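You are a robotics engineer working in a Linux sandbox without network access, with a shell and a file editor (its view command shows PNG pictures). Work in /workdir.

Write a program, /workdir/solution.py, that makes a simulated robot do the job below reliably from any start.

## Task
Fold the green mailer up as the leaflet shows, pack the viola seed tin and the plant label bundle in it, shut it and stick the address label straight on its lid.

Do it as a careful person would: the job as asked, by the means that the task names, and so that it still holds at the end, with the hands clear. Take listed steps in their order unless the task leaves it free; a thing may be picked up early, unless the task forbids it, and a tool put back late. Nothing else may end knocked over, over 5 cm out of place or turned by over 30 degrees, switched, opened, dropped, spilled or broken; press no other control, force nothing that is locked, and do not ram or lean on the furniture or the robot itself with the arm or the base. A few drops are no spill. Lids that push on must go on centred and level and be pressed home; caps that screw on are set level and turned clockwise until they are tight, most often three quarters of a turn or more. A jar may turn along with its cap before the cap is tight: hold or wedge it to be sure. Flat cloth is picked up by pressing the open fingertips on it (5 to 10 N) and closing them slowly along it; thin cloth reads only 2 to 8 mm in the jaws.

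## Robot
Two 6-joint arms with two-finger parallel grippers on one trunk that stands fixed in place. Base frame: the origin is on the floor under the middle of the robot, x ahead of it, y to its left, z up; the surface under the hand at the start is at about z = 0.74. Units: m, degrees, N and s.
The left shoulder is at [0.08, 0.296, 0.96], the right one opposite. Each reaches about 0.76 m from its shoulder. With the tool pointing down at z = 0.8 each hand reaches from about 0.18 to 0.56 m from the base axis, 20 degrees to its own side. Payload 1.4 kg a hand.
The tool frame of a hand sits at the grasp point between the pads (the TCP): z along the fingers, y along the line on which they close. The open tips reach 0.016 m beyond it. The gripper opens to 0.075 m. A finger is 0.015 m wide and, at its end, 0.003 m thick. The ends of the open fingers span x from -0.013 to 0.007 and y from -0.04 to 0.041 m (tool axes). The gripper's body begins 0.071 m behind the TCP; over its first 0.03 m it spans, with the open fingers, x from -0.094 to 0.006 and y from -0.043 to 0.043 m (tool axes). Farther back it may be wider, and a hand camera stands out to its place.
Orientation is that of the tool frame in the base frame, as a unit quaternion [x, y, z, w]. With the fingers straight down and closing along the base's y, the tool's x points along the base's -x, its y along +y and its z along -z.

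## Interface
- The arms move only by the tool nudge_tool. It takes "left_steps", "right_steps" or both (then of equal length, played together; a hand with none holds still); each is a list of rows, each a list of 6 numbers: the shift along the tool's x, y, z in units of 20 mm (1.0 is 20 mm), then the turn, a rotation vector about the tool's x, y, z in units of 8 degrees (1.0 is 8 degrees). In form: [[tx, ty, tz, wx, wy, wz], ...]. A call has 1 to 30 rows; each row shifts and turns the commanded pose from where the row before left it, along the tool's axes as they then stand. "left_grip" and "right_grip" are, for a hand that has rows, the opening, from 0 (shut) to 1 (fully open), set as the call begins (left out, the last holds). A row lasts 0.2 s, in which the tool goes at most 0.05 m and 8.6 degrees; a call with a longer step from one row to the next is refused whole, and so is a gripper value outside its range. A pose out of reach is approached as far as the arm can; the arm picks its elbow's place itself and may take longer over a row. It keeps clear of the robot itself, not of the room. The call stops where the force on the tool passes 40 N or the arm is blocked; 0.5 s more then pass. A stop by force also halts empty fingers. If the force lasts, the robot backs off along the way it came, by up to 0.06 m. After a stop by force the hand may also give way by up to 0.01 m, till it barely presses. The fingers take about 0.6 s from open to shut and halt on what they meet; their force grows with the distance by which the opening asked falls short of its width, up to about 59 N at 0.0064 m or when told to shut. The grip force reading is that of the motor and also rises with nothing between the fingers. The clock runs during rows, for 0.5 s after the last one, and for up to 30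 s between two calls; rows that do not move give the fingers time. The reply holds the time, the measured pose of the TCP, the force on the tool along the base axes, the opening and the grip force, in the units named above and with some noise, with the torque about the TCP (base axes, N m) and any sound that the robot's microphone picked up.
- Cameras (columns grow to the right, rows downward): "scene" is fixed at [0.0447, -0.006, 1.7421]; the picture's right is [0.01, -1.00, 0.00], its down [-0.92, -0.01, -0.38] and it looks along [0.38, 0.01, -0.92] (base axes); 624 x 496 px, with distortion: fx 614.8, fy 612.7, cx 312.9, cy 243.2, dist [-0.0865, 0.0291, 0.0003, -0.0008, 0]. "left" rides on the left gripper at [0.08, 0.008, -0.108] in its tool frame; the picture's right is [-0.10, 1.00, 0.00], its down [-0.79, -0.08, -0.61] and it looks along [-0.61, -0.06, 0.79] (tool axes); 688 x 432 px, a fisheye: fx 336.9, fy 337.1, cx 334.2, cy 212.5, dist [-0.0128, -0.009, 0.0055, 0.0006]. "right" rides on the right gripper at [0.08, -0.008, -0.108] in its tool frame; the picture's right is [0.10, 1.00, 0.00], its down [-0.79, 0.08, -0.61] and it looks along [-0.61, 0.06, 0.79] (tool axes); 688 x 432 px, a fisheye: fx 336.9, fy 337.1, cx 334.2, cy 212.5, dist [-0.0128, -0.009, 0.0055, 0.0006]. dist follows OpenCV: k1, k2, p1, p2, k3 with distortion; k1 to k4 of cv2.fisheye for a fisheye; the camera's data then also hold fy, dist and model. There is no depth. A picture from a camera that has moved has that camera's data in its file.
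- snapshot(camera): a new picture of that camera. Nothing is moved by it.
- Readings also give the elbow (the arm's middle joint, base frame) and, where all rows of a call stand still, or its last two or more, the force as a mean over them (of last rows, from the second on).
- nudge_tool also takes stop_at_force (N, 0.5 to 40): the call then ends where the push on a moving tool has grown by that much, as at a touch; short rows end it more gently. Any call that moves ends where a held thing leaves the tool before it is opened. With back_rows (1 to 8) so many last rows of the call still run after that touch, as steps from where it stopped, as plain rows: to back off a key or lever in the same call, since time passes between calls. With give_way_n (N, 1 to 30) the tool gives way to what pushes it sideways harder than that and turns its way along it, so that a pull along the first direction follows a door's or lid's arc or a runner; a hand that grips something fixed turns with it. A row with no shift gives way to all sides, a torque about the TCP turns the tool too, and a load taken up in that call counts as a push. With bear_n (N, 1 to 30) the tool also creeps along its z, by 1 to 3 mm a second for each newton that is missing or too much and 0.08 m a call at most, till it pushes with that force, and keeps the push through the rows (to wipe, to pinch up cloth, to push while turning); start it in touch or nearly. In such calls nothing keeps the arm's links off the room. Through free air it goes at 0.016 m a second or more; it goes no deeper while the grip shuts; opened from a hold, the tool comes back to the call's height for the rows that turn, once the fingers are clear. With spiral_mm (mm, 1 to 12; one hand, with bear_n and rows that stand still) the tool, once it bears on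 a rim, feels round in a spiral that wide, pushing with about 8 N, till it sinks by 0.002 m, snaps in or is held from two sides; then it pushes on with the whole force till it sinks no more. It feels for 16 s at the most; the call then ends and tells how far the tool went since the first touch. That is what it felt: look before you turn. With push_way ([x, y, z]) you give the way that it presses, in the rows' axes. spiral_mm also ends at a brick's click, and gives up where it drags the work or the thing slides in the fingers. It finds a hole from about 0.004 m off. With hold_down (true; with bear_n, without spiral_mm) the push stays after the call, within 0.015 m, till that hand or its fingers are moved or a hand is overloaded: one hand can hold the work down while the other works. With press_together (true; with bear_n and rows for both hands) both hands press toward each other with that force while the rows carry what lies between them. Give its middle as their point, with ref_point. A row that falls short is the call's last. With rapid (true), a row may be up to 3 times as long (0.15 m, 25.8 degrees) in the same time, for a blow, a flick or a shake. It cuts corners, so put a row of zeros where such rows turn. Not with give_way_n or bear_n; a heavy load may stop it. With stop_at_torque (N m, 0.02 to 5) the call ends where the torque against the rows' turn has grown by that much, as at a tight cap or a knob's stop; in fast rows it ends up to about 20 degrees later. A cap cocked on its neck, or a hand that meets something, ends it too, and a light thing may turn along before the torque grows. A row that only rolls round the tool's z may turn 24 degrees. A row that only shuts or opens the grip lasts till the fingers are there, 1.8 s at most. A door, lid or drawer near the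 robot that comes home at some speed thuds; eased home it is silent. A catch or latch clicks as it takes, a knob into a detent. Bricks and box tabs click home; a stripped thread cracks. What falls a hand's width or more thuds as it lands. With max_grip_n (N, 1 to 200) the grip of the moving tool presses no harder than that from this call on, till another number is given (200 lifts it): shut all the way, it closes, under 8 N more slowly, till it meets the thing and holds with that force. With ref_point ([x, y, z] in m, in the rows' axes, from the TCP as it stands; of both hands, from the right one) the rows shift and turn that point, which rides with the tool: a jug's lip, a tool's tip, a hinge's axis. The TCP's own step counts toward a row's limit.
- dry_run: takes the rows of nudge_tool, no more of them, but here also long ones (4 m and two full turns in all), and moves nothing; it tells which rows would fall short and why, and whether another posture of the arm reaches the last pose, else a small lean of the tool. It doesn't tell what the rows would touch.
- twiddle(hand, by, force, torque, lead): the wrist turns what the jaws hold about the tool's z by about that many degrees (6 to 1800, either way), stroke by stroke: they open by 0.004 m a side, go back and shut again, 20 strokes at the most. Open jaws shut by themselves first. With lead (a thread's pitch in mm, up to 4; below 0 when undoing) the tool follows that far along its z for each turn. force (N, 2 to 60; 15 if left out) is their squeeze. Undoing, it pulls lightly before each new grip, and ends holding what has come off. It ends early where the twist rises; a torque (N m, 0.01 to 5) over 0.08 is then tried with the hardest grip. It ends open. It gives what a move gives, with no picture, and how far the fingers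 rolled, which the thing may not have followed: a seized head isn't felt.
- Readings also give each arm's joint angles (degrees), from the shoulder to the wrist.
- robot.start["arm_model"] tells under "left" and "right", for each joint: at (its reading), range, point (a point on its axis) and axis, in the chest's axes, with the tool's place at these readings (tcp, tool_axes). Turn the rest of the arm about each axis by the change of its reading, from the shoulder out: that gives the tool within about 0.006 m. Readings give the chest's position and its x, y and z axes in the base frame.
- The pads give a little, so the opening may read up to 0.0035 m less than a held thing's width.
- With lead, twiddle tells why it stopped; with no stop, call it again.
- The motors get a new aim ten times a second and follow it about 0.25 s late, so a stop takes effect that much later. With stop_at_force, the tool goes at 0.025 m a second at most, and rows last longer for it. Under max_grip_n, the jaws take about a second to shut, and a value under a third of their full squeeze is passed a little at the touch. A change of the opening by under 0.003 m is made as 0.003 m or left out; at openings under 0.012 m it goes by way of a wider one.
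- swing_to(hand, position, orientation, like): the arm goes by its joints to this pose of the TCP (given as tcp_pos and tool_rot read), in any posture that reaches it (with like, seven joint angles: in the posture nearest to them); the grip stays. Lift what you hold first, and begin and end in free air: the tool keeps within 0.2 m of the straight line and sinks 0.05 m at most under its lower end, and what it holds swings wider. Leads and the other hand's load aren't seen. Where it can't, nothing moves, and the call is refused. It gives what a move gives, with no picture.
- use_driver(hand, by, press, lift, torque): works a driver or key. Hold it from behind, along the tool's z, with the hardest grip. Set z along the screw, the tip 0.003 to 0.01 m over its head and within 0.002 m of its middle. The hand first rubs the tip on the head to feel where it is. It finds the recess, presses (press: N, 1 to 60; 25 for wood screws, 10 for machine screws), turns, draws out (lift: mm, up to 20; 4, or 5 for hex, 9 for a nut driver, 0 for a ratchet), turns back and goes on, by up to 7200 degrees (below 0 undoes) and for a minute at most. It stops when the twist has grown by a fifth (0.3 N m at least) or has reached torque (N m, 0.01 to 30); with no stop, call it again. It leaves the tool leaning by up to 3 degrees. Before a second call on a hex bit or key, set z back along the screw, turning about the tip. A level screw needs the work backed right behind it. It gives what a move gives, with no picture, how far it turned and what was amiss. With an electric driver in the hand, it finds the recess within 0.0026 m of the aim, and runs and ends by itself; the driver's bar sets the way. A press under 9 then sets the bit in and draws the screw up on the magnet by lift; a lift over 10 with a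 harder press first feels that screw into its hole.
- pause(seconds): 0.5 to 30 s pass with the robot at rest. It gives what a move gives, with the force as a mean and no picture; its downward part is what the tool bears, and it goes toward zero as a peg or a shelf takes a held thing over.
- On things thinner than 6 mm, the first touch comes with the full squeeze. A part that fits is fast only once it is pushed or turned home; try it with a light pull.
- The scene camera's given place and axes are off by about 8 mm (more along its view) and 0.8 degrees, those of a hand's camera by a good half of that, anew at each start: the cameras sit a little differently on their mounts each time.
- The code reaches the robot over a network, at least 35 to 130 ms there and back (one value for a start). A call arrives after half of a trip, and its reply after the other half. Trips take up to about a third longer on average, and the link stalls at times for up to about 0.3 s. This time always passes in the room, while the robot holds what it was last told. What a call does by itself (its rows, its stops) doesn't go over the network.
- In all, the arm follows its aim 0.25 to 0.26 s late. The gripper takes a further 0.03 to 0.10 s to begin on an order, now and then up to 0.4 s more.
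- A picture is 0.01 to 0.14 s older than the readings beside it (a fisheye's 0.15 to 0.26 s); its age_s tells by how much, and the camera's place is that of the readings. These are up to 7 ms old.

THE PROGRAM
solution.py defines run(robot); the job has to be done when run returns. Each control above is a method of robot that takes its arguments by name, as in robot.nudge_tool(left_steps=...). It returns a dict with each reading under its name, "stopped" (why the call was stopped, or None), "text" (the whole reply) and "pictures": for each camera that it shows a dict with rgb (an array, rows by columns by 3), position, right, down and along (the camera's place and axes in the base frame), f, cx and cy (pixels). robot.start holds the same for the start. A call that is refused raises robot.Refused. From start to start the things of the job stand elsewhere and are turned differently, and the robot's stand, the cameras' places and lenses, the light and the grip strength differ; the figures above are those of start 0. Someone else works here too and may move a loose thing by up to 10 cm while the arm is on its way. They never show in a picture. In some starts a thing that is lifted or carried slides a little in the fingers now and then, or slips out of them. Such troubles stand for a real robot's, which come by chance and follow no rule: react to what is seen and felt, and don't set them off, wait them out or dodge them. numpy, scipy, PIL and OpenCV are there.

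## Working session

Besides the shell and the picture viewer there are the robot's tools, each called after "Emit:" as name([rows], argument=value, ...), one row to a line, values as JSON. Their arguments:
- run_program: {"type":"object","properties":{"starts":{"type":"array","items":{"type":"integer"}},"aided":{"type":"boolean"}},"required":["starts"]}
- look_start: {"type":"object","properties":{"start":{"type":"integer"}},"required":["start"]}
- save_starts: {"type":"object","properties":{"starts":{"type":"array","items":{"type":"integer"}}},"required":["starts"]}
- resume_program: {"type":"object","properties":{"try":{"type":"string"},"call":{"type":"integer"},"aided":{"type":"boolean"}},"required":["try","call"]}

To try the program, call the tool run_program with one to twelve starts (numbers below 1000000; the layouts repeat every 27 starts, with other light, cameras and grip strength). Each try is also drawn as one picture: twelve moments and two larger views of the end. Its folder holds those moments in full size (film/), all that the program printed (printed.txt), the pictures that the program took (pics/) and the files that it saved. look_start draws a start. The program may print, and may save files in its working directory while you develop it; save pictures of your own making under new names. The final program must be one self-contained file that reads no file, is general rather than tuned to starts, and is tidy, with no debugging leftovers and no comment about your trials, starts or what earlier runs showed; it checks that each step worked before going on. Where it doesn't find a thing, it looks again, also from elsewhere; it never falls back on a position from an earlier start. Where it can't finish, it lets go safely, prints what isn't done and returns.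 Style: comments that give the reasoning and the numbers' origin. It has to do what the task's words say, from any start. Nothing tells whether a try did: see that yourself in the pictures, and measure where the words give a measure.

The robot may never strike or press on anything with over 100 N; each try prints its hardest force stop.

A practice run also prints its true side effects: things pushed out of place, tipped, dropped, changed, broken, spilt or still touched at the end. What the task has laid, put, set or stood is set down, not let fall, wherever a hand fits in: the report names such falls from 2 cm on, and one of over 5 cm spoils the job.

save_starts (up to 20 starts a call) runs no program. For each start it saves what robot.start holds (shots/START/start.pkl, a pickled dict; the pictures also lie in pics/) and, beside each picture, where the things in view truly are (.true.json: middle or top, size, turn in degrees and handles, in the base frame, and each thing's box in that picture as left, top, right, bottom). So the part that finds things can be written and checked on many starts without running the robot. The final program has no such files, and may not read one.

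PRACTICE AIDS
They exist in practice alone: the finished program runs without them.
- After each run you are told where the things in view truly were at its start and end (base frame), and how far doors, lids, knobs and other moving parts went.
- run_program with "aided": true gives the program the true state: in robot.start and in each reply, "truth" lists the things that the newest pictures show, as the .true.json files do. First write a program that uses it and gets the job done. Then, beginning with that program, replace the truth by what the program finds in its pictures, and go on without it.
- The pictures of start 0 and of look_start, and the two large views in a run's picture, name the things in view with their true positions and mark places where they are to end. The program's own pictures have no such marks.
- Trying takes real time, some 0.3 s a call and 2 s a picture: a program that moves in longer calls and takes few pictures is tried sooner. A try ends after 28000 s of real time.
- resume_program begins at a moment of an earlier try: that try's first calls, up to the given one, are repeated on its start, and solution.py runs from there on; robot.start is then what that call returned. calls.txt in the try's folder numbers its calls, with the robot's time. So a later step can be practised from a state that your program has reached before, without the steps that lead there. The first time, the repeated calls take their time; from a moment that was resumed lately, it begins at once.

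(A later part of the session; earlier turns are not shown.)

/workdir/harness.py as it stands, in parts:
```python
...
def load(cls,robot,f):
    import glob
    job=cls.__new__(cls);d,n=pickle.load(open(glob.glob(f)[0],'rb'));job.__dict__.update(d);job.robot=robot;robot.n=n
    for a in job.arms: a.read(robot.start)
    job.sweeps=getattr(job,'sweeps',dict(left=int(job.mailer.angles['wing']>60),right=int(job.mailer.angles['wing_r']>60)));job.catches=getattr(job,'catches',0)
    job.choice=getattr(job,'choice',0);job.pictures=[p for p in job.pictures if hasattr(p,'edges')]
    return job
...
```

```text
truly, at the start (base frame, m): green mailer middle [0.43, -0.149, 0.741], turned -75.0 degrees; viola seed tin middle [0.385, 0.247, 0.748], turned -30.0 degrees; green mailer inside top [0.434, -0.148, 0.743], turned -75.0 degrees; plant label bundle middle [0.567, 0.11, 0.748], turned 60.0 degrees; address label middle [0.605, -0.357, 0.815], turned -64.0 degrees; green mailer front wall middle [0.35, -0.171, 0.741], turned to 0.0 degrees (shut 90.0, open 0.0); green mailer left inner wall middle [0.38, 0.035, 0.741], turned to 0.0 degrees (shut 90.0, open 0.0); green mailer left front ear middle [0.321, -0.061, 0.741], turned to -0.0 degrees (shut 90.0, open 0.0); green mailer right front ear middle [0.381, -0.28, 0.741], turned to -0.0 degrees (shut 90.0, open 0.0); green mailer left wall top middle [0.388, 0.003, 0.741], turned to 0.0 degrees (shut 90.0, open 0.0); green mailer left outer wall middle [0.397, -0.029, 0.741], turned to -0.0 degrees (shut 90.0, open 0.0); green mailer right outer wall middle [0.463, -0.268, 0.741], turned to -0.0 degrees (shut 90.0, open 0.0); green mailer back wall middle [0.512, -0.126, 0.741], turned to -0.0 degrees (shut 90.0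, open 0.0); green mailer right wall top middle [0.472, -0.301, 0.741], turned to 0.0 degrees (shut 90.0, open 0.0); green mailer right back ear middle [0.54, -0.236, 0.741], turned to 0.0 degrees (shut 90.0, open 0.0); green mailer left back ear middle [0.48, -0.018, 0.741], turned to 0.0 degrees (shut 90.0, open 0.0)
truly, at the end (base frame, m): address label middle [0.413, -0.017, 0.802], turned -79.0 degrees; green mailer left wall top middle [0.39, 0.09, 0.803], turned to 88.8 degrees (shut 90.0, open 0.0); green mailer right wall top middle [0.424, -0.087, 0.802], turned to 92.3 degrees (shut 90.0, open 0.0); green mailer left outer wall middle [0.389, 0.093, 0.772], turned to 89.5 degrees (shut 90.0, open 0.0); green mailer right outer wall middle [0.425, -0.09, 0.772], turned to 89.6 degrees (shut 90.0, open 0.0); green mailer left lid wing middle [0.392, 0.083, 0.778], turned to 89.0 degrees (shut 90.0, open 0.0); green mailer left inner wall middle [0.39, 0.086, 0.773], turned to 90.5 degrees (shut 90.0, open 0.0); green mailer right lid wing middle [0.424, -0.079, 0.778], turned to 89.4 degrees (shut 90.0, open 0.0); green mailer right inner wall middle [0.423, -0.083, 0.772], turned to 87.0 degrees (shut 90.0, open 0.0); green mailer lid middle [0.407, 0.002, 0.8], turned to 91.5 degrees (shut 90.0, open 0.0); green mailer front wall middle [0.354, -0.009, 0.772], turned to 89.3 degrees (shut 90.0, open 0.0); green mailer tuck flap middle [0.357, -0.008, 0.771], turned to 88.1 degrees (shut 90.0, open 0.0); green mailer back wall middle [0.459, 0.012, 0.772], turned to 91.1 degrees (shut 90.0, open 0.0); pink blotter middle [0.373, 0.435, 0.751], turned -91.0 degrees; label feeder middle [0.642, -0.339, 0.777], turned -64.0 degrees; cover card middle [0.458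, 0.435, 0.751], turned -89.0 degrees
truly, parts that move: green mailer front wall turns from 90 (shut) to 0 (open) degrees: 0 at the start, 0 to 146.4 on the way, 89.3 at the end; green mailer left inner wall turns from 90 (shut) to 0 (open) degrees: 0 at the start, -0.2 to 109.7 on the way, 90.5 at the end; green mailer left front ear turns from 90 (shut) to 0 (open) degrees: -0 at the start, -27.9 to 166.2 on the way, 89.5 at the end; green mailer right front ear turns from 90 (shut) to 0 (open) degrees: -0 at the start, -34.3 to 154 on the way, 89.5 at the end; green mailer left wall top turns from 90 (shut) to 0 (open) degrees: 0 at the start, 0 to 94.9 on the way, 88.8 at the end; green mailer left outer wall turns from 90 (shut) to 0 (open) degrees: -0 at the start, -0.1 to 90.7 on the way, 89.5 at the end; green mailer right outer wall turns from 90 (shut) to 0 (open) degrees: -0 at the start, -4.7 to 90.5 on the way, 89.6 at the end; green mailer back wall turns from 90 (shut) to 0 (open) degrees: -0 at the start, -0.1 to 93.4 on the way, 91.1 at the end
The mailer is folded, packed, shut and labelled.

start 471: the program ran to its end; ended at 894 s after 427 calls; force stops 2, the hardest at 40 N; side effects: sp box right side is still touched; sp box right inner is still touched; sp box left roll is still touched; sp box front is still touched; picture: runs/152_start471/film.png
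truly, at the start (base frame, m): green mailer middle [0.37, 0.127, 0.741], turned -58.0 degrees; viola seed tin middle [0.335, 0.412, 0.748], turned 59.0 degrees; green mailer inside top [0.374, 0.129, 0.743], turned -58.0 degrees; plant label bundle middle [0.477, 0.458, 0.748], turned -79.0 degrees; address label middle [0.532, -0.207, 0.815], turned -115.0 degrees; green mailer left inner wall middle [0.27, 0.29, 0.741], turned to 0.0 degrees (shut 90.0, open 0.0); green mailer left wall top middle [0.288, 0.261, 0.741], turned to 0.0 degrees (shut 90.0, open 0.0); green mailer front wall middle [0.299, 0.083, 0.741], turned to 0.0 degrees (shut 90.0, open 0.0); green mailer left outer wall middle [0.305, 0.232, 0.741], turned to -0.0 degrees (shut 90.0, open 0.0); green mailer right front ear middle [0.359, -0.013, 0.741], turned to -0.0 degrees (shut 90.0, open 0.0); green mailer left front ear middle [0.241, 0.18, 0.741], turned to -0.0 degrees (shut 90.0, open 0.0); green mailer left back ear middle [0.381, 0.267, 0.741], turned to 0.0 degrees (shut 90.0, open 0.0); green mailer right outer wall middle [0.435, 0.021, 0.741], turned to -0.0 degrees (shut 90.0, open 0.0); green mailer right wall top middle [0.453, -0.008, 0.741], turned to 0.0 degrees (shut 90.0, open 0.0); green mailer left lid wing middle [0.458, 0.303, 0.741], turned to 0.0 degrees (shut 90.0, open 0.0); green mailer right inner wall middle [0.47, -0.036, 0.741], turned to 0.0 degrees (shut 90.0, open 0.0)
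truly, at the end (base frame, m): green mailer middle [0.445, 0.023, 0.741], turned -104.0 degrees; viola seed tin middle [0.335, 0.412, 0.748], turned 59.0 degrees; green mailer inside top [0.449, 0.023, 0.743], turned -104.0 degrees; plant label bundle middle [0.477, 0.458, 0.748], turned -79.0 degrees; address label middle [0.532, -0.207, 0.815], turned -115.0 degrees; green mailer right front ear middle [0.393, -0.056, 0.771], turned to 89.5 degrees (shut 90.0, open 0.0); green mailer left wall top middle [0.467, 0.111, 0.803], turned to 80.3 degrees (shut 90.0, open 0.0); green mailer right outer wall middle [0.422, -0.067, 0.772], turned to 89.8 degrees (shut 90.0, open 0.0); green mailer right inner wall middle [0.424, -0.061, 0.772], turned to 86.1 degrees (shut 90.0, open 0.0); green mailer right wall top middle [0.423, -0.064, 0.802], turned to 94.4 degrees (shut 90.0, open 0.0); green mailer left inner wall middle [0.466, 0.107, 0.774], turned to 98.9 degrees (shut 90.0, open 0.0); green mailer left outer wall middle [0.468, 0.114, 0.772], turned to 89.6 degrees (shut 90.0, open 0.0); green mailer left front ear middle [0.437, 0.118, 0.771], turned to 89.5 degrees (shut 90.0, open 0.0); green mailer right back ear middle [0.453, -0.071, 0.771], turned to 89.5 degrees (shut 90.0, open 0.0); green mailer left back ear middle [0.497, 0.103, 0.771], turned to 89.5 degrees (shut 90.0, open 0.0); green mailer left lid wing middle [0.521, 0.112, 0.855], turned to -3.6 degrees (shut 90.0, open 0.0)
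truly, parts that move: green mailer left inner wall turns from 90 (shut) to 0 (open) degrees: 0 at the start, -0.2 to 110.6 on the way, 98.9 at the end; green mailer left wall top turns from 90 (shut) to 0 (open) degrees: 0 at the start, -0.2 to 98.9 on the way, 80.3 at the end; green mailer front wall turns from 90 (shut) to 0 (open) degrees: 0 at the start, 0 to 144.1 on the way, 88.4 at the end; green mailer left outer wall turns from 90 (shut) to 0 (open) degrees: -0 at the start, -6.9 to 90.1 on the way, 89.6 at the end; green mailer right front ear turns from 90 (shut) to 0 (open) degrees: -0 at the start, -21.4 to 152.9 on the way, 89.5 at the end; green mailer left front ear turns from 90 (shut) to 0 (open) degrees: -0 at the start, -32.9 to 162.1 on the way, 89.5 at the end; green mailer left back ear turns from 90 (shut) to 0 (open) degrees: 0 at the start, -33 to 162.8 on the way, 89.5 at the end; green mailer right outer wall turns from 90 (shut) to 0 (open) degrees: -0 at the start, -0.1 to 90.5 on the way, 89.8 at the end
367 While trying to fold the other side wall: a move stopped in row 13 (left hand): the force on the tool passed its limit at 40 N (the readings are from after the stop).
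424 While trying to fold the other side wall: a move fell short.
425 While backing off: a move fell short.
426 While backing off: a move fell short.
427 While backing off: a move fell short.

start 472: the program ran to its end; ended at 1390 s after 677 calls; force stops 1, the hardest at 40 N; side effects: none; picture: runs/152_start472/film.png
truly, at the start (base frame, m): green mailer middle [0.351, 0.188, 0.741], turned -94.0 degrees; viola seed tin middle [0.361, 0.48, 0.748], turned 113.0 degrees; green mailer inside top [0.355, 0.188, 0.743], turned -94.0 degrees; plant label bundle middle [0.606, 0.406, 0.748], turned -110.0 degrees; address label middle [0.612, -0.243, 0.815], turned -65.0 degrees; green mailer right front ear middle [0.26, 0.081, 0.741], turned to -0.0 degrees (shut 90.0, open 0.0); green mailer right wall top middle [0.339, 0.031, 0.741], turned to 0.0 degrees (shut 90.0, open 0.0); green mailer right inner wall middle [0.337, -0.003, 0.741], turned to 0.0 degrees (shut 90.0, open 0.0); green mailer right outer wall middle [0.342, 0.064, 0.741], turned to -0.0 degrees (shut 90.0, open 0.0); green mailer left front ear middle [0.278, 0.307, 0.741], turned to -0.0 degrees (shut 90.0, open 0.0); green mailer right back ear middle [0.425, 0.069, 0.741], turned to 0.0 degrees (shut 90.0, open 0.0); green mailer front wall middle [0.268, 0.194, 0.741], turned to -0.0 degrees (shut 90.0, open 0.0); green mailer left outer wall middle [0.361, 0.312, 0.741], turned to -0.0 degrees (shut 90.0, open 0.0); green mailer left wall top middle [0.363, 0.345, 0.741], turned to 0.0 degrees (shut 90.0, open 0.0); green mailer left inner wall middle [0.366, 0.379, 0.741], turned to 0.0 degrees (shut 90.0, open 0.0); green mailer left back ear middle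 [0.442, 0.295, 0.741], turned to 0.0 degrees (shut 90.0, open 0.0)
truly, at the end (base frame, m): address label middle [0.406, -0.01, 0.802], turned -94.0 degrees; green mailer right wall top middle [0.399, -0.077, 0.802], turned to 92.1 degrees (shut 90.0, open 0.0); green mailer left wall top middle [0.414, 0.102, 0.803], turned to 89.4 degrees (shut 90.0, open 0.0); green mailer right outer wall middle [0.399, -0.081, 0.772], turned to 89.6 degrees (shut 90.0, open 0.0); green mailer left outer wall middle [0.414, 0.106, 0.772], turned to 89.5 degrees (shut 90.0, open 0.0); green mailer right inner wall middle [0.399, -0.074, 0.772], turned to 87.2 degrees (shut 90.0, open 0.0); green mailer right lid wing middle [0.401, -0.069, 0.778], turned to 90.8 degrees (shut 90.0, open 0.0); green mailer left lid wing middle [0.414, 0.094, 0.778], turned to 89.0 degrees (shut 90.0, open 0.0); green mailer left inner wall middle [0.413, 0.099, 0.773], turned to 90.0 degrees (shut 90.0, open 0.0); green mailer lid middle [0.407, 0.012, 0.8], turned to 91.4 degrees (shut 90.0, open 0.0); green mailer front wall middle [0.353, 0.017, 0.772], turned to 89.3 degrees (shut 90.0, open 0.0); green mailer tuck flap middle [0.356, 0.017, 0.771], turned to 88.1 degrees (shut 90.0, open 0.0); green mailer back wall middle [0.459, 0.008, 0.772], turned to 91.1 degrees (shut 90.0, open 0.0); label feeder middle [0.648, -0.226, 0.777], turned -65.0 degrees; leaflet middle [0.807, 0.105, 0.873], turned -89.0 degrees; cover card middle [0.408, 0.635, 0.751], turned -89.0 degrees
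truly, parts that move: green mailer right front ear turns from 90 (shut) to 0 (open) degrees: -0 at the start, -34.8 to 155 on the way, 89.5 at the end; green mailer right wall top turns from 90 (shut) to 0 (open) degrees: 0 at the start, -0.1 to 98.7 on the way, 92.1 at the end; green mailer right inner wall turns from 90 (shut) to 0 (open) degrees: 0 at the start, -0.1 to 110.3 on the way, 87.2 at the end; green mailer right outer wall turns from 90 (shut) to 0 (open) degrees: -0 at the start, -6.5 to 90.4 on the way, 89.6 at the end; green mailer left front ear turns from 90 (shut) to 0 (open) degrees: -0 at the start, -21.8 to 163.1 on the way, 89.5 at the end; green mailer right back ear turns from 90 (shut) to 0 (open) degrees: 0 at the start, -27.8 to 165.2 on the way, 89.5 at the end; green mailer front wall turns from 90 (shut) to 0 (open) degrees: -0 at the start, -0 to 144.2 on the way, 89.3 at the end; green mailer left outer wall turns from 90 (shut) to 0 (open) degrees: -0 at the start, -0.1 to 90.4 on the way, 89.5 at the end
556 While trying to fold the right wing: the crease wing_r is at 67 degrees.
The mailer is folded, packed, shut and labelled.

start 473: the program ran to its end; ended at 1339 s after 634 calls; force stops 0; side effects: none; picture: runs/152_start473/film.png
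truly, at the start (base frame, m): green mailer middle [0.411, 0.073, 0.741], turned -65.0 degrees; viola seed tin middle [0.407, 0.384, 0.748], turned 114.0 degrees; green mailer inside top [0.415, 0.075, 0.743], turned -65.0 degrees; plant label bundle middle [0.511, 0.346, 0.748], turned 97.0 degrees; address label middle [0.58, -0.241, 0.815], turned -118.0 degrees; green mailer right front ear middle [0.383, -0.064, 0.741], turned to -0.0 degrees (shut 90.0, open 0.0); green mailer front wall middle [0.335, 0.038, 0.741], turned to 0.0 degrees (shut 90.0, open 0.0); green mailer right outer wall middle [0.463, -0.04, 0.741], turned to -0.0 degrees (shut 90.0, open 0.0); green mailer left inner wall middle [0.331, 0.247, 0.741], turned to 0.0 degrees (shut 90.0, open 0.0); green mailer right wall top middle [0.477, -0.07, 0.741], turned to 0.0 degrees (shut 90.0, open 0.0); green mailer left wall top middle [0.345, 0.217, 0.741], turned to 0.0 degrees (shut 90.0, open 0.0); green mailer left outer wall middle [0.359, 0.186, 0.741], turned to -0.0 degrees (shut 90.0, open 0.0); green mailer right inner wall middle [0.491, -0.101, 0.741], turned to 0.0 degrees (shut 90.0, open 0.0); green mailer left front ear middle [0.289, 0.142, 0.741], turned to -0.0 degrees (shut 90.0, open 0.0); green mailer left back ear middle [0.439, 0.211, 0.741], turned to 0.0 degrees (shut 90.0, open 0.0); green mailer right back ear middle [0.533, 0.004, 0.741], turned to 0.0 degrees (shut 90.0, open 0.0)
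truly, at the end (base frame, m): address label middle [0.379, 0.021, 0.802], turned -88.0 degrees; green mailer left wall top middle [0.374, 0.132, 0.803], turned to 89.1 degrees (shut 90.0, open 0.0); green mailer right wall top middle [0.38, -0.048, 0.802], turned to 92.3 degrees (shut 90.0, open 0.0); green mailer left outer wall middle [0.374, 0.135, 0.772], turned to 89.5 degrees (shut 90.0, open 0.0); green mailer right outer wall middle [0.38, -0.052, 0.772], turned to 89.6 degrees (shut 90.0, open 0.0); green mailer left lid wing middle [0.375, 0.124, 0.778], turned to 89.1 degrees (shut 90.0, open 0.0); green mailer left inner wall middle [0.374, 0.128, 0.773], turned to 90.2 degrees (shut 90.0, open 0.0); green mailer right lid wing middle [0.381, -0.04, 0.778], turned to 89.4 degrees (shut 90.0, open 0.0); green mailer right inner wall middle [0.379, -0.044, 0.772], turned to 87.0 degrees (shut 90.0, open 0.0); green mailer lid middle [0.377, 0.042, 0.8], turned to 91.5 degrees (shut 90.0, open 0.0); green mailer front wall middle [0.323, 0.04, 0.772], turned to 89.3 degrees (shut 90.0, open 0.0); green mailer tuck flap middle [0.326, 0.04, 0.771], turned to 88.1 degrees (shut 90.0, open 0.0); green mailer back wall middle [0.43, 0.044, 0.772], turned to 91.1 degrees (shut 90.0, open 0.0); label feeder middle [0.616, -0.26, 0.777], turned -119.0 degrees; pink blotter middle [0.373, 0.585, 0.751], turned -91.0 degrees; cover card middle [0.458, 0.585, 0.751], turned -89.0 degrees
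truly, parts that move: green mailer right front ear turns from 90 (shut) to 0 (open) degrees: -0 at the start, -29.6 to 159.7 on the way, 89.5 at the end; green mailer front wall turns from 90 (shut) to 0 (open) degrees: 0 at the start, 0 to 147.4 on the way, 89.3 at the end; green mailer right outer wall turns from 90 (shut) to 0 (open) degrees: -0 at the start, -0.4 to 90.5 on the way, 89.6 at the end; green mailer left inner wall turns from 90 (shut) to 0 (open) degrees: 0 at the start, -0.1 to 111.8 on the way, 90.2 at the end; green mailer right wall top turns from 90 (shut) to 0 (open) degrees: 0 at the start, 0 to 99.2 on the way, 92.3 at the end; green mailer left wall top turns from 90 (shut) to 0 (open) degrees: 0 at the start, 0 to 94.9 on the way, 89.1 at the end; green mailer left outer wall turns from 90 (shut) to 0 (open) degrees: -0 at the start, -6 to 90.5 on the way, 89.5 at the end; green mailer right inner wall turns from 90 (shut) to 0 (open) degrees: 0 at the start, -0.1 to 108.3 on the way, 87 at the end
The mailer is folded, packed, shut and labelled.

start 474: the program ran to its end; ended at 927 s after 447 calls; force stops 0; side effects: none; picture: runs/152_start474/film.png
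truly, at the start (base frame, m): green mailer middle [0.365, 0.149, 0.741], turned -111.0 degrees; viola seed tin middle [0.273, 0.47, 0.748], turned -131.0 degrees; green mailer inside top [0.368, 0.147, 0.743], turned -111.0 degrees; plant label bundle middle [0.537, 0.429, 0.748], turned -106.0 degrees; address label middle [0.515, -0.128, 0.815], turned -94.0 degrees; green mailer right wall top middle [0.308, 0.002, 0.741], turned to 0.0 degrees (shut 90.0, open 0.0); green mailer right outer wall middle [0.32, 0.033, 0.741], turned to -0.0 degrees (shut 90.0, open 0.0); green mailer right front ear middle [0.247, 0.073, 0.741], turned to -0.0 degrees (shut 90.0, open 0.0); green mailer right inner wall middle [0.296, -0.03, 0.741], turned to 0.0 degrees (shut 90.0, open 0.0); green mailer left front ear middle [0.328, 0.284, 0.741], turned to -0.0 degrees (shut 90.0, open 0.0); green mailer left wall top middle [0.421, 0.296, 0.741], turned to 0.0 degrees (shut 90.0, open 0.0); green mailer right back ear middle [0.401, 0.013, 0.741], turned to 0.0 degrees (shut 90.0, open 0.0); green mailer left inner wall middle [0.433, 0.327, 0.741], turned to 0.0 degrees (shut 90.0, open 0.0); green mailer left outer wall middle [0.409, 0.265, 0.741], turned to -0.0 degrees (shut 90.0, open 0.0); green mailer front wall middle [0.286, 0.179, 0.741], turned to 0.0 degrees (shut 90.0, open 0.0); green mailer back wall middle [0.443, 0.119, 0.741], turned to -0.0 degrees (shut 90.0, open 0.0)
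truly, at the end (base frame, m): green mailer middle [0.392, 0.043, 0.741], turned -93.0 degrees; viola seed tin middle [0.273, 0.47, 0.748], turned -131.0 degrees; green mailer inside top [0.396, 0.042, 0.743], turned -93.0 degrees; plant label bundle middle [0.537, 0.429, 0.748], turned -106.0 degrees; address label middle [0.515, -0.128, 0.815], turned -94.0 degrees; green mailer right front ear middle [0.357, -0.046, 0.771], turned to 89.5 degrees (shut 90.0, open 0.0); green mailer right outer wall middle [0.388, -0.051, 0.772], turned to 89.6 degrees (shut 90.0, open 0.0); green mailer right inner wall middle [0.388, -0.044, 0.772], turned to 85.7 degrees (shut 90.0, open 0.0); green mailer right wall top middle [0.388, -0.048, 0.802], turned to 93.6 degrees (shut 90.0, open 0.0); green mailer left wall top middle [0.397, 0.133, 0.803], turned to 83.0 degrees (shut 90.0, open 0.0); green mailer right back ear middle [0.418, -0.049, 0.771], turned to 89.5 degrees (shut 90.0, open 0.0); green mailer left inner wall middle [0.397, 0.129, 0.773], turned to 96.3 degrees (shut 90.0, open 0.0); green mailer left outer wall middle [0.397, 0.136, 0.772], turned to 89.6 degrees (shut 90.0, open 0.0); green mailer left lid wing middle [0.456, 0.143, 0.855], turned to -14.8 degrees (shut 90.0, open 0.0); green mailer left front ear middle [0.366, 0.134, 0.771], turned to 89.5 degrees (shut 90.0, open 0.0); green mailer left back ear middle [0.427, 0.131, 0.771], turned to 89.5 degrees (shut 90.0, open 0.0)
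truly, parts that move: green mailer right wall top turns from 90 (shut) to 0 (open) degrees: 0 at the start, -0.1 to 94.9 on the way, 93.6 at the end; green mailer right outer wall turns from 90 (shut) to 0 (open) degrees: -0 at the start, -0.1 to 90.8 on the way, 89.6 at the end; green mailer right front ear turns from 90 (shut) to 0 (open) degrees: -0 at the start, -26.1 to 156.5 on the way, 89.5 at the end; green mailer right inner wall turns from 90 (shut) to 0 (open) degrees: 0 at the start, -0.1 to 112.4 on the way, 85.7 at the end; green mailer left front ear turns from 90 (shut) to 0 (open) degrees: -0 at the start, -33.8 to 160.5 on the way, 89.5 at the end; green mailer left wall top turns from 90 (shut) to 0 (open) degrees: 0 at the start, -0.1 to 99 on the way, 83 at the end; green mailer right back ear turns from 90 (shut) to 0 (open) degrees: 0 at the start, -28.5 to 167.1 on the way, 89.5 at the end; green mailer left inner wall turns from 90 (shut) to 0 (open) degrees: 0 at the start, -0.1 to 110 on the way, 96.3 at the end
429 While trying to fold the other side wall: a move fell short.
430 While backing off: a move fell short.
432 While backing off: a move fell short.
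439 While backing off: a move fell short.
447 While backing off: a move fell short.
```

```bash
cd /workdir; python - <<'E'
import pickle,numpy as np
for s,a,b in((458,386,395),(468,390,400),(474,424,433)):
  L=pickle.load(open(f'runs/152_start{s}/logs.pkl','rb'));print('==',s)
  for name,k,r,n in L:
    if a<=n<=b and name!='snapshot':
        t=[l for l in r['text'].split('\n') if 'short' in l or 'stopped' in l or 'itself' in l]
        print(n,[x[0] for x in k if x.endswith('steps')],np.round(np.array(r['left_tcp_pos'])*1000),np.round(np.array(r['right_tcp_pos'])*1000),' '.join(t)[50:290])
E
for s in 469 470 472 473; do echo == $s; grep -E "press12|press20" runs/152_start$s/log.txt | cut -c1-130; done
```

```text
== 458
386 ['r'] [365. 233. 784.] [417.  78. 844.] 
387 ['r'] [365. 233. 784.] [417.  78. 844.] arm can: row 1 (row 1: the arm would meet the other arm; short by 0.006 m and 0.0 degrees)
388 ['r'] [366. 233. 784.] [417.  78. 844.] arm can: row 1 (row 1: the arm would meet the other arm; short by 0.01 m and 0.0 degrees)
389 ['r'] [366. 233. 784.] [417.  78. 844.] arm can: row 1 (row 1: the arm would meet the other arm; short by 0.013 m and 0.0 degrees)
390 ['r'] [366. 233. 784.] [417.  78. 844.] arm can: row 1 (row 1: the arm would meet the other arm; short by 0.03 m and 3.0 degrees)
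391 ['l', 'r'] [366. 233. 784.] [418.  78. 845.] rm can: row 1 (row 1: the arm would meet the other arm; short by 0.027 m and 5.0 degrees)
392 ['l', 'r'] [366. 233. 785.] [418.  77. 846.] rm can: row 1 (row 1: the arm would meet the other arm; short by 0.003 m and 1.0 degrees)
393 ['l', 'r'] [366. 233. 785.] [418.  78. 846.] rm can: row 1 (row 1: the arm would meet the other arm; short by 0.03 m and 6.0 degrees)
394 ['l', 'r'] [366. 234. 785.] [418.  78. 846.] rm can: row 1 (row 1: the arm would meet the other arm; short by 0.02 m and 4.0 degrees)
395 ['l', 'r'] [367. 234. 785.] [418.  78. 846.] rm can: row 1 (row 1: the arm would meet the other arm; short by 0.017 m and 3.0 degrees)
== 468
390 ['l'] [386. 188. 877.] [369. -99. 778.] 
391 ['l'] [387.  70. 842.] [369. -99. 778.] rm can: row 19 (row 19: the arm would meet the other arm; short by 0.009 m and 0.0 degrees)
392 ['l'] [392.  63. 830.] [369. -99. 778.] 
393 ['l'] [392.  63. 829.] [369. -99. 778.] rm can: row 1 (row 1: the arm would meet the other arm; short by 0.009 m and 1.0 degrees)
394 ['l'] [392.  63. 829.] [369. -99. 778.] rm can: row 1 (row 1: the arm would meet the other arm; short by 0.022 m and 4.0 degrees)
395 ['l'] [392.  63. 829.] [369. -99. 778.] rm can: row 1 (row 1: the arm would meet the other arm; short by 0.035 m and 6.0 degrees)
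396 ['l', 'r'] [393.  63. 830.] [369. -99. 778.] arm can: row 1 (row 1: the arm would meet the other arm; short by 0.032 m and 6.0 degrees)
397 ['l', 'r'] [393.  63. 830.] [369. -98. 779.] arm can: row 1 (row 1: the arm would meet the other arm; short by 0.012 m and 2.0 degrees)
398 ['l', 'r'] [393.  64. 830.] [369. -98. 779.] arm can: row 1 (row 1: the arm would meet the other arm; short by 0.04 m and 8.0 degrees)
399 ['l', 'r'] [393.  64. 830.] [369. -98. 779.] arm can: row 1 (row 1: the arm would meet the other arm; short by 0.035 m and 6.0 degrees)
400 ['l', 'r'] [393.  64. 831.] [369. -98. 779.] arm can: row 1 (row 1: the arm would meet the other arm; short by 0.034 m and 7.0 degrees)
== 474
424 ['l'] [392. 127. 823.] [359. -42. 782.] rm can: row 3 (row 3: the arm would meet the other arm; short by 0.006 m and 1.0 degrees)
425 ['l'] [392. 127. 823.] [359. -42. 782.] rm can: row 1 (row 1: the arm would meet the other arm; short by 0.019 m and 3.0 degrees)
426 ['l'] [392. 127. 823.] [359. -42. 782.] rm can: row 1 (row 1: the arm would meet the other arm; short by 0.019 m and 3.0 degrees)
428 ['l'] [392. 127. 823.] [359. -42. 782.] rm can: row 1 (row 1: the arm would meet the other arm; short by 0.025 m and 5.0 degrees)
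429 ['l'] [392. 127. 823.] [359. -42. 782.] rm can: row 1 (row 1: the arm would meet the other arm; short by 0.032 m and 6.0 degrees)
430 ['l', 'r'] [392. 128. 824.] [360. -42. 783.] arm can: row 1 (row 1: the arm would meet the other arm; short by 0.026 m and 4.0 degrees)
431 ['l', 'r'] [393. 128. 824.] [361. -42. 784.] arm can: row 1 (row 1: the arm would meet the other arm; short by 0.006 m and 1.0 degrees)
432 ['l', 'r'] [393. 128. 825.] [360. -42. 784.] arm can: row 1 (row 1: the arm would meet the other arm; short by 0.033 m and 6.0 degrees)
433 ['l', 'r'] [393. 128. 825.] [361. -42. 784.] arm can: row 1 (row 1: the arm would meet the other arm; short by 0.023 m and 4.0 degrees)
== 469
311   press12 rwt=88 riw=93 | d [-0.  1.] 0 L[ 14 135   9][14  6  6]g41.2 R[-10  87  61][-2  0 -2]g0.0
313   press20 rwt=95 riw=86 | d [-0.  1.] 0 L[ 14 135   9][14  6  6]g41.2 R[-12  90  58][-4  2 -5]g0.0
376   press12 liw=86 lwt=94 | d [-1.  0.] -1 L[-14  90  61][-6  2 -2]g0.0 R[-19  90  25][ 0 -2 -5]g9.2
378   press20  | d [-1.  0.] -1 L[-18  93  55][-10   6  -8]g0.0 R[-19  90  25][ 0 -2 -5]g9.2
== 470
322   press12 liw=95 lwt=86 | d [-0. -0.] 0 L[-11  86  61][-3 -1 -2]g0.0 R[  0 132   8][2 2 5]g40.9
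324   press20 liw=86 lwt=95 | d [-0. -0.] 0 L[-13  88  58][-5  1 -5]g0.0 R[  1 132   8][2 2 5]g40.9
394   press12 rwt=84 riw=96 | d [ 0. -3.] 0 L[-16  87  28][ 3 -6 -2]g9.1 R[-8 86 62][ 0 -1 -1]g0.0
396   press20 rwt=94 riw=86 | d [ 0. -3.] 0 L[-16  87  28][ 3 -6 -2]g9.1 R[-11  87  58][-3 -1 -5]g0.0
== 472
312   press12 lwt=89 liw=91 | d [ 1. -1.] 0 L[-9 86 62][-1 -2 -1]g0.0 R[ -3 133   8][-1  3  5]g40.9
314   press20 lwt=95 liw=86 | d [ 1. -1.] 0 L[-10  90  59][-2  2 -4]g0.0 R[ -3 133   8][-1  3  5]g40.9
377   press12 riw=87 rwt=93 | d [ 1. -1.] 0 L[-14  89  29][ 4 -6 -1]g9.1 R[-13  89  60][-5  2 -3]g0.0
379   press20  | d [ 1. -1.] 0 L[-14  89  29][ 4 -6 -1]g9.1 R[-17  93  53][ -9   5 -10]g0.0
== 473
313   press12 liw=96 lwt=84 | d [-1. -0.] 0 L[-10  87  60][-2 -1 -3]g0.0 R[  0 132   7][2 2 4]g40.5
315   press20 liw=86 lwt=94 | d [-1. -0.] 0 L[-11  88  57][-3  1 -6]g0.0 R[  0 132   7][2 2 4]g40.5
378   press12  | d [ 0. -5.] 0 L[-14  84  27][ 4 -4 -3]g9.5 R[-1 80 59][ 7 -7 -4]g0.0
380   press20 riw=86 rwt=95 | d [ 0. -5.] 0 L[-14  84  27][ 5 -4 -3]g9.5 R[-4 82 54][ 4 -5 -9]g0.0
```

```bash
cd /workdir && sed -n '/def resync/,/def plan/p' src/3_arm.py; sed -n '/def plan/,$p' src/3_arm.py | head -50; sed -n '/    def go(/,/def picture/p' src/4_rig.py; sed -n '/def settle/,/^    def [a-z]/p' src/4_rig.py; cat rs.sh
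```

```text
    def resync(self, sent=None):
        """Aim at where the hand is. After a stop the robot's command is that pose too."""
        self.sent, self.aim_q, self.aim = sent or self.reading, self.q, self.true_pose(self.q)
        self.push, self.heading = np.zeros(3), np.zeros(6)

    def told_pose(self, q):
        tcp, tool = linkage(q)[:2]
        return self.base + tcp, tool

    def true_pose(self, q, errors=None):
        errors = self.errors if errors is None else errors
        tcp, tool = linkage(q + errors[:6])[:2]
        tilt = rotation(errors[9:12])
        return self.base + errors[6:9] + tilt @ tcp, tilt @ tool

    def true_camera(self, q, errors=None):
        errors = self.errors if errors is None else errors
        tcp, tool = self.true_pose(q, errors)
        return tcp + tool @ (self.mount[0] + errors[12:15]), tool @ rotation(errors[15:]) @ self.mount[1]

    def motor(self, tcp, tool):
        """The middle of the motor that stands out from the wrist, away from the shoulder."""
        centre = tcp - tool @ WRIST_TO_TCP
        return centre + 70 * unit(np.cross(tool[..., 2], np.cross(Z, centre - self.base)))

    def balls(self, q):
        """The hand's balls in the room, then those of the wrist's motor and of the forearm."""
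        tcp, tool = self.true_pose(q)
        forearm = self.base + np.linspace(*linkage(q + self.errors[:6])[2][2:4], 4)
        return (np.vstack([tcp + HAND_BALLS[:, :3] @ tool.T, self.motor(tcp, tool), forearm]),
                np.r_[HAND_BALLS[:, 3], MOTOR_RADIUS, np.full(4, 36)])

    def chest_room(self, guards):
        """From the guard balls to the trunk's beam and to this arm's own column on it."""
        def corner(out, up):
            return np.hypot(np.maximum(out, 0), np.maximum(up, 0)) + np.minimum(np.maximum(out, up), 0)

        beam = corner(guards[..., 0] - 152, guards[..., 2] - 846)
        column = corner(norm(guards[..., :2] - self.base[:2]) - 42, guards[..., 2] - 988)
        return (np.minimum(beam, column) - GUARD_BALLS[:, 3]).min(-1)

    def joints_at(self, step, frame, tip=TIP):
        """The joints for a step of a path, whether or not they are within their range."""
        end, tool, _ = self.goal(step, frame, self.mirror @ tip)
        return self.joints_for(end - tool @ self.mirror @ tip, tool)

    def joints_of(self, picture):
        """The joints' readings at a picture, which follow from its camera's told place."""
        tool = picture.told[1] @ self.mount[1].T
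        return posture(picture.told[0] - tool @ self.mount[0] - self.base, tool)

    def joints_for(self, tcp, tool):
        tilt = rotation(self.errors[9:12])
        return posture((tcp - self.base - self.errors[6:9]) @ tilt, tilt.T @ tool) - self.errors[:6]

    def deflection(self, q, push, tip):
        """How far beyond q the soft joints must be asked to go for that push. A hand that trails
        its command by some 150 mm counts as blocked, so far out the push is cut short."""
        tcp, tool, points, axes = linkage(q + self.errors[:6])
        levers = np.cross(axes, tcp + tool @ tip - points)
        change = levers @ push / JOINT_STIFFNESS
        return change * 125 / max(125, norm(change @ levers))

    def solve(self, point, tool, tip, push):
        """Joints that put the tip on the point. At their ends and at the trunk the tool's attitude gives way."""
        def crowding(q):
            return max(0, 8 - self.chest_room(chest_guards(*self.told_pose(q + self.deflection(q, push, tip)))))

        def misses(q):
            tcp, turned = self.true_pose(q)
            return np.r_[tcp + turned @ tip - point, 10 * rotvec_of(turned @ tool.T), crowding(q) / 3]

        q = self.joints_for(point - tool @ tip, tool)
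        # A roll that is beyond both of its ends stays at the nearer one.
        q[5] -= 2 * np.pi * round((q[5] - self.aim_q[5] / 2) / (2 * np.pi))
        if leeway(q).min() > 0 and not crowding(q):
            return q
        best = least_squares(misses, np.clip(q, JOINT_LOW + 0.01, JOINT_HIGH - 0.01), bounds=(JOINT_LOW, JOINT_HIGH),
                             ftol=1e-4)
        if norm(best.fun[:3]) > 5:
            raise Trouble(f'the {self.name} hand cannot reach that far')
        return best.x

    def command(self, q, push, tip):
        """The pose to ask for so that the joints come to rest at q and exert that push."""
        self.heading = np.clip(self.heading + (q - self.aim_q) / np.radians(0.15), -1, 1)
        self.aim_q = q
        tcp, tool, points, _ = linkage(q)
        levers = norm(np.array([points[2], points[3], tcp - tool @ vec(44, 0, 100)])[:, :2] - points[1, :2]).sum()
        lag = JOINT_LAG + np.eye(6)[1] * SHOULDER_LAG * levers
        return self.told_pose(np.clip(q - JOINT_SAG + lag * self.heading + self.deflection(q, push, tip),
                                      JOINT_LOW - 0.015, JOINT_HIGH + 0.015))

    def goal(self, step, frame, tip):
        """The tip's place, the tool's axes and the push at the end of a step, in the base frame."""
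        origin, axes = frame[0], frame[1] @ self.mirror
        return (self.aim[0] + self.aim[1] @ tip if step.point is None else origin + axes @ step.point,
                self.aim[1] if step.turn is None else axes @ step.turn @ self.mirror,
                self.push if step.push is None else axes @ (step.push * np.ones(3)))

    def plan(self, steps, frame, tip, stride):
    def plan(self, steps, frame, tip, stride):
        """One command a row. The tip goes straight; the attitude goes the way of the joints."""
        tip, commands = self.mirror @ tip, []
        for step in steps:
            start, q0, push0 = self.aim[0] + self.aim[1] @ tip, self.aim_q, self.push
            end, tool, push = self.goal(step, frame, tip)
            q1 = self.solve(end, tool, tip, push)
            rows = step.rows or int(np.ceil(max(norm(end - start) / stride, np.degrees(abs(q1 - q0).max()) / 8,
                                                norm(rotvec_of(tool @ self.aim[1].T)) / np.radians(6.5),
                                                norm(push - push0) / 5, 1) - 1e-6))
            for t in np.arange(1, rows + 1) / rows:
                force = push0 + t * (push - push0)
                q = q1 if t == 1 else self.solve(start + t * (end - start), self.true_pose(q0 + t * (q1 - q0))[1], tip, force)
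                commands.append(self.command(q, force, tip))
            self.aim, self.push = (end - tool @ tip, tool), push
        return commands

    def local(self, pose, frame, tip):
        axes = frame[1] @ self.mirror
        return (pose[0] + pose[1] @ self.mirror @ tip - frame[0]) @ axes, axes.T @ pose[1] @ self.mirror


    def go(self, arm, *steps, **options):
        self.move({arm: steps}, **options)

    def check(self, ok, complaint):
        if not ok:
            raise Trouble(complaint)

    def pinch(self, arm, squeeze, *steps, between=(1, 6.5), frame=None):
        """Shut the jaws, which takes a second under a limit. One layer of card reads 2 to 3.5 mm."""
        self.go(arm, *steps, frame=frame, gap=0, squeeze=squeeze, still=2 if steps else 5)
        if arm.gap > between[1]:  # from wide open it takes longer
            self.wait(1)
        self.mark('pinched')
        self.check(between[0] < arm.gap < between[1], f'the {arm.name} jaws shut on {arm.gap:.1f} mm')

    def hold_still(self, arm, seconds):
        """Give the crease in these jaws time to set."""
        self.mark('top')
        self.check(arm.gap > 1, f'the card slipped from the {arm.name} jaws')
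        self.wait(seconds)

    def wait(self, seconds):
        if self.call('pause', seconds=seconds)['stopped']:
            for arm in self.arms:
                arm.resync()
            raise Trouble('a hand was stopped while it waited')

    def mark(self, tag):
        pass

    def at(self, arm, tip=TIP, frame=None):
        """Where the fingertips are, in the arm's own mirrored frame."""
        return arm.local(arm.true_pose(arm.q), frame or self.mailer.frame, tip)[0]

    def aimed_at(self, arm, tip=TIP, frame=None):
        return arm.local(arm.aim, frame or self.mailer.frame, tip)[0]

    def picture(self, camera, shot=None):
    def settle(self, arm):
        """Rows are relative, so the robot's command has to be known: this sets it to where the hand is."""
        arm.resync()
        self.call('swing_to', hand=arm.name, position=(arm.sent[0] / 1000).tolist(),
                  orientation=Rotation.from_matrix(arm.sent[1]).as_quat().tolist())

    def move(self, paths, frame=None, tip=TIP, stride=20, gap=None, squeeze=200, still=0):
# rs.sh run step until [troubles]: set up solution.py for a resume and print the call number
cat > /workdir/solution.py <<F
import sys;sys.path.insert(0,'/workdir')
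from harness import *
def run(robot): full(robot,('$1','s$2'),until=$3,troubles=${4:-2})
F
grep -h "^== s$2 " /workdir/runs/$1*/log.txt
```

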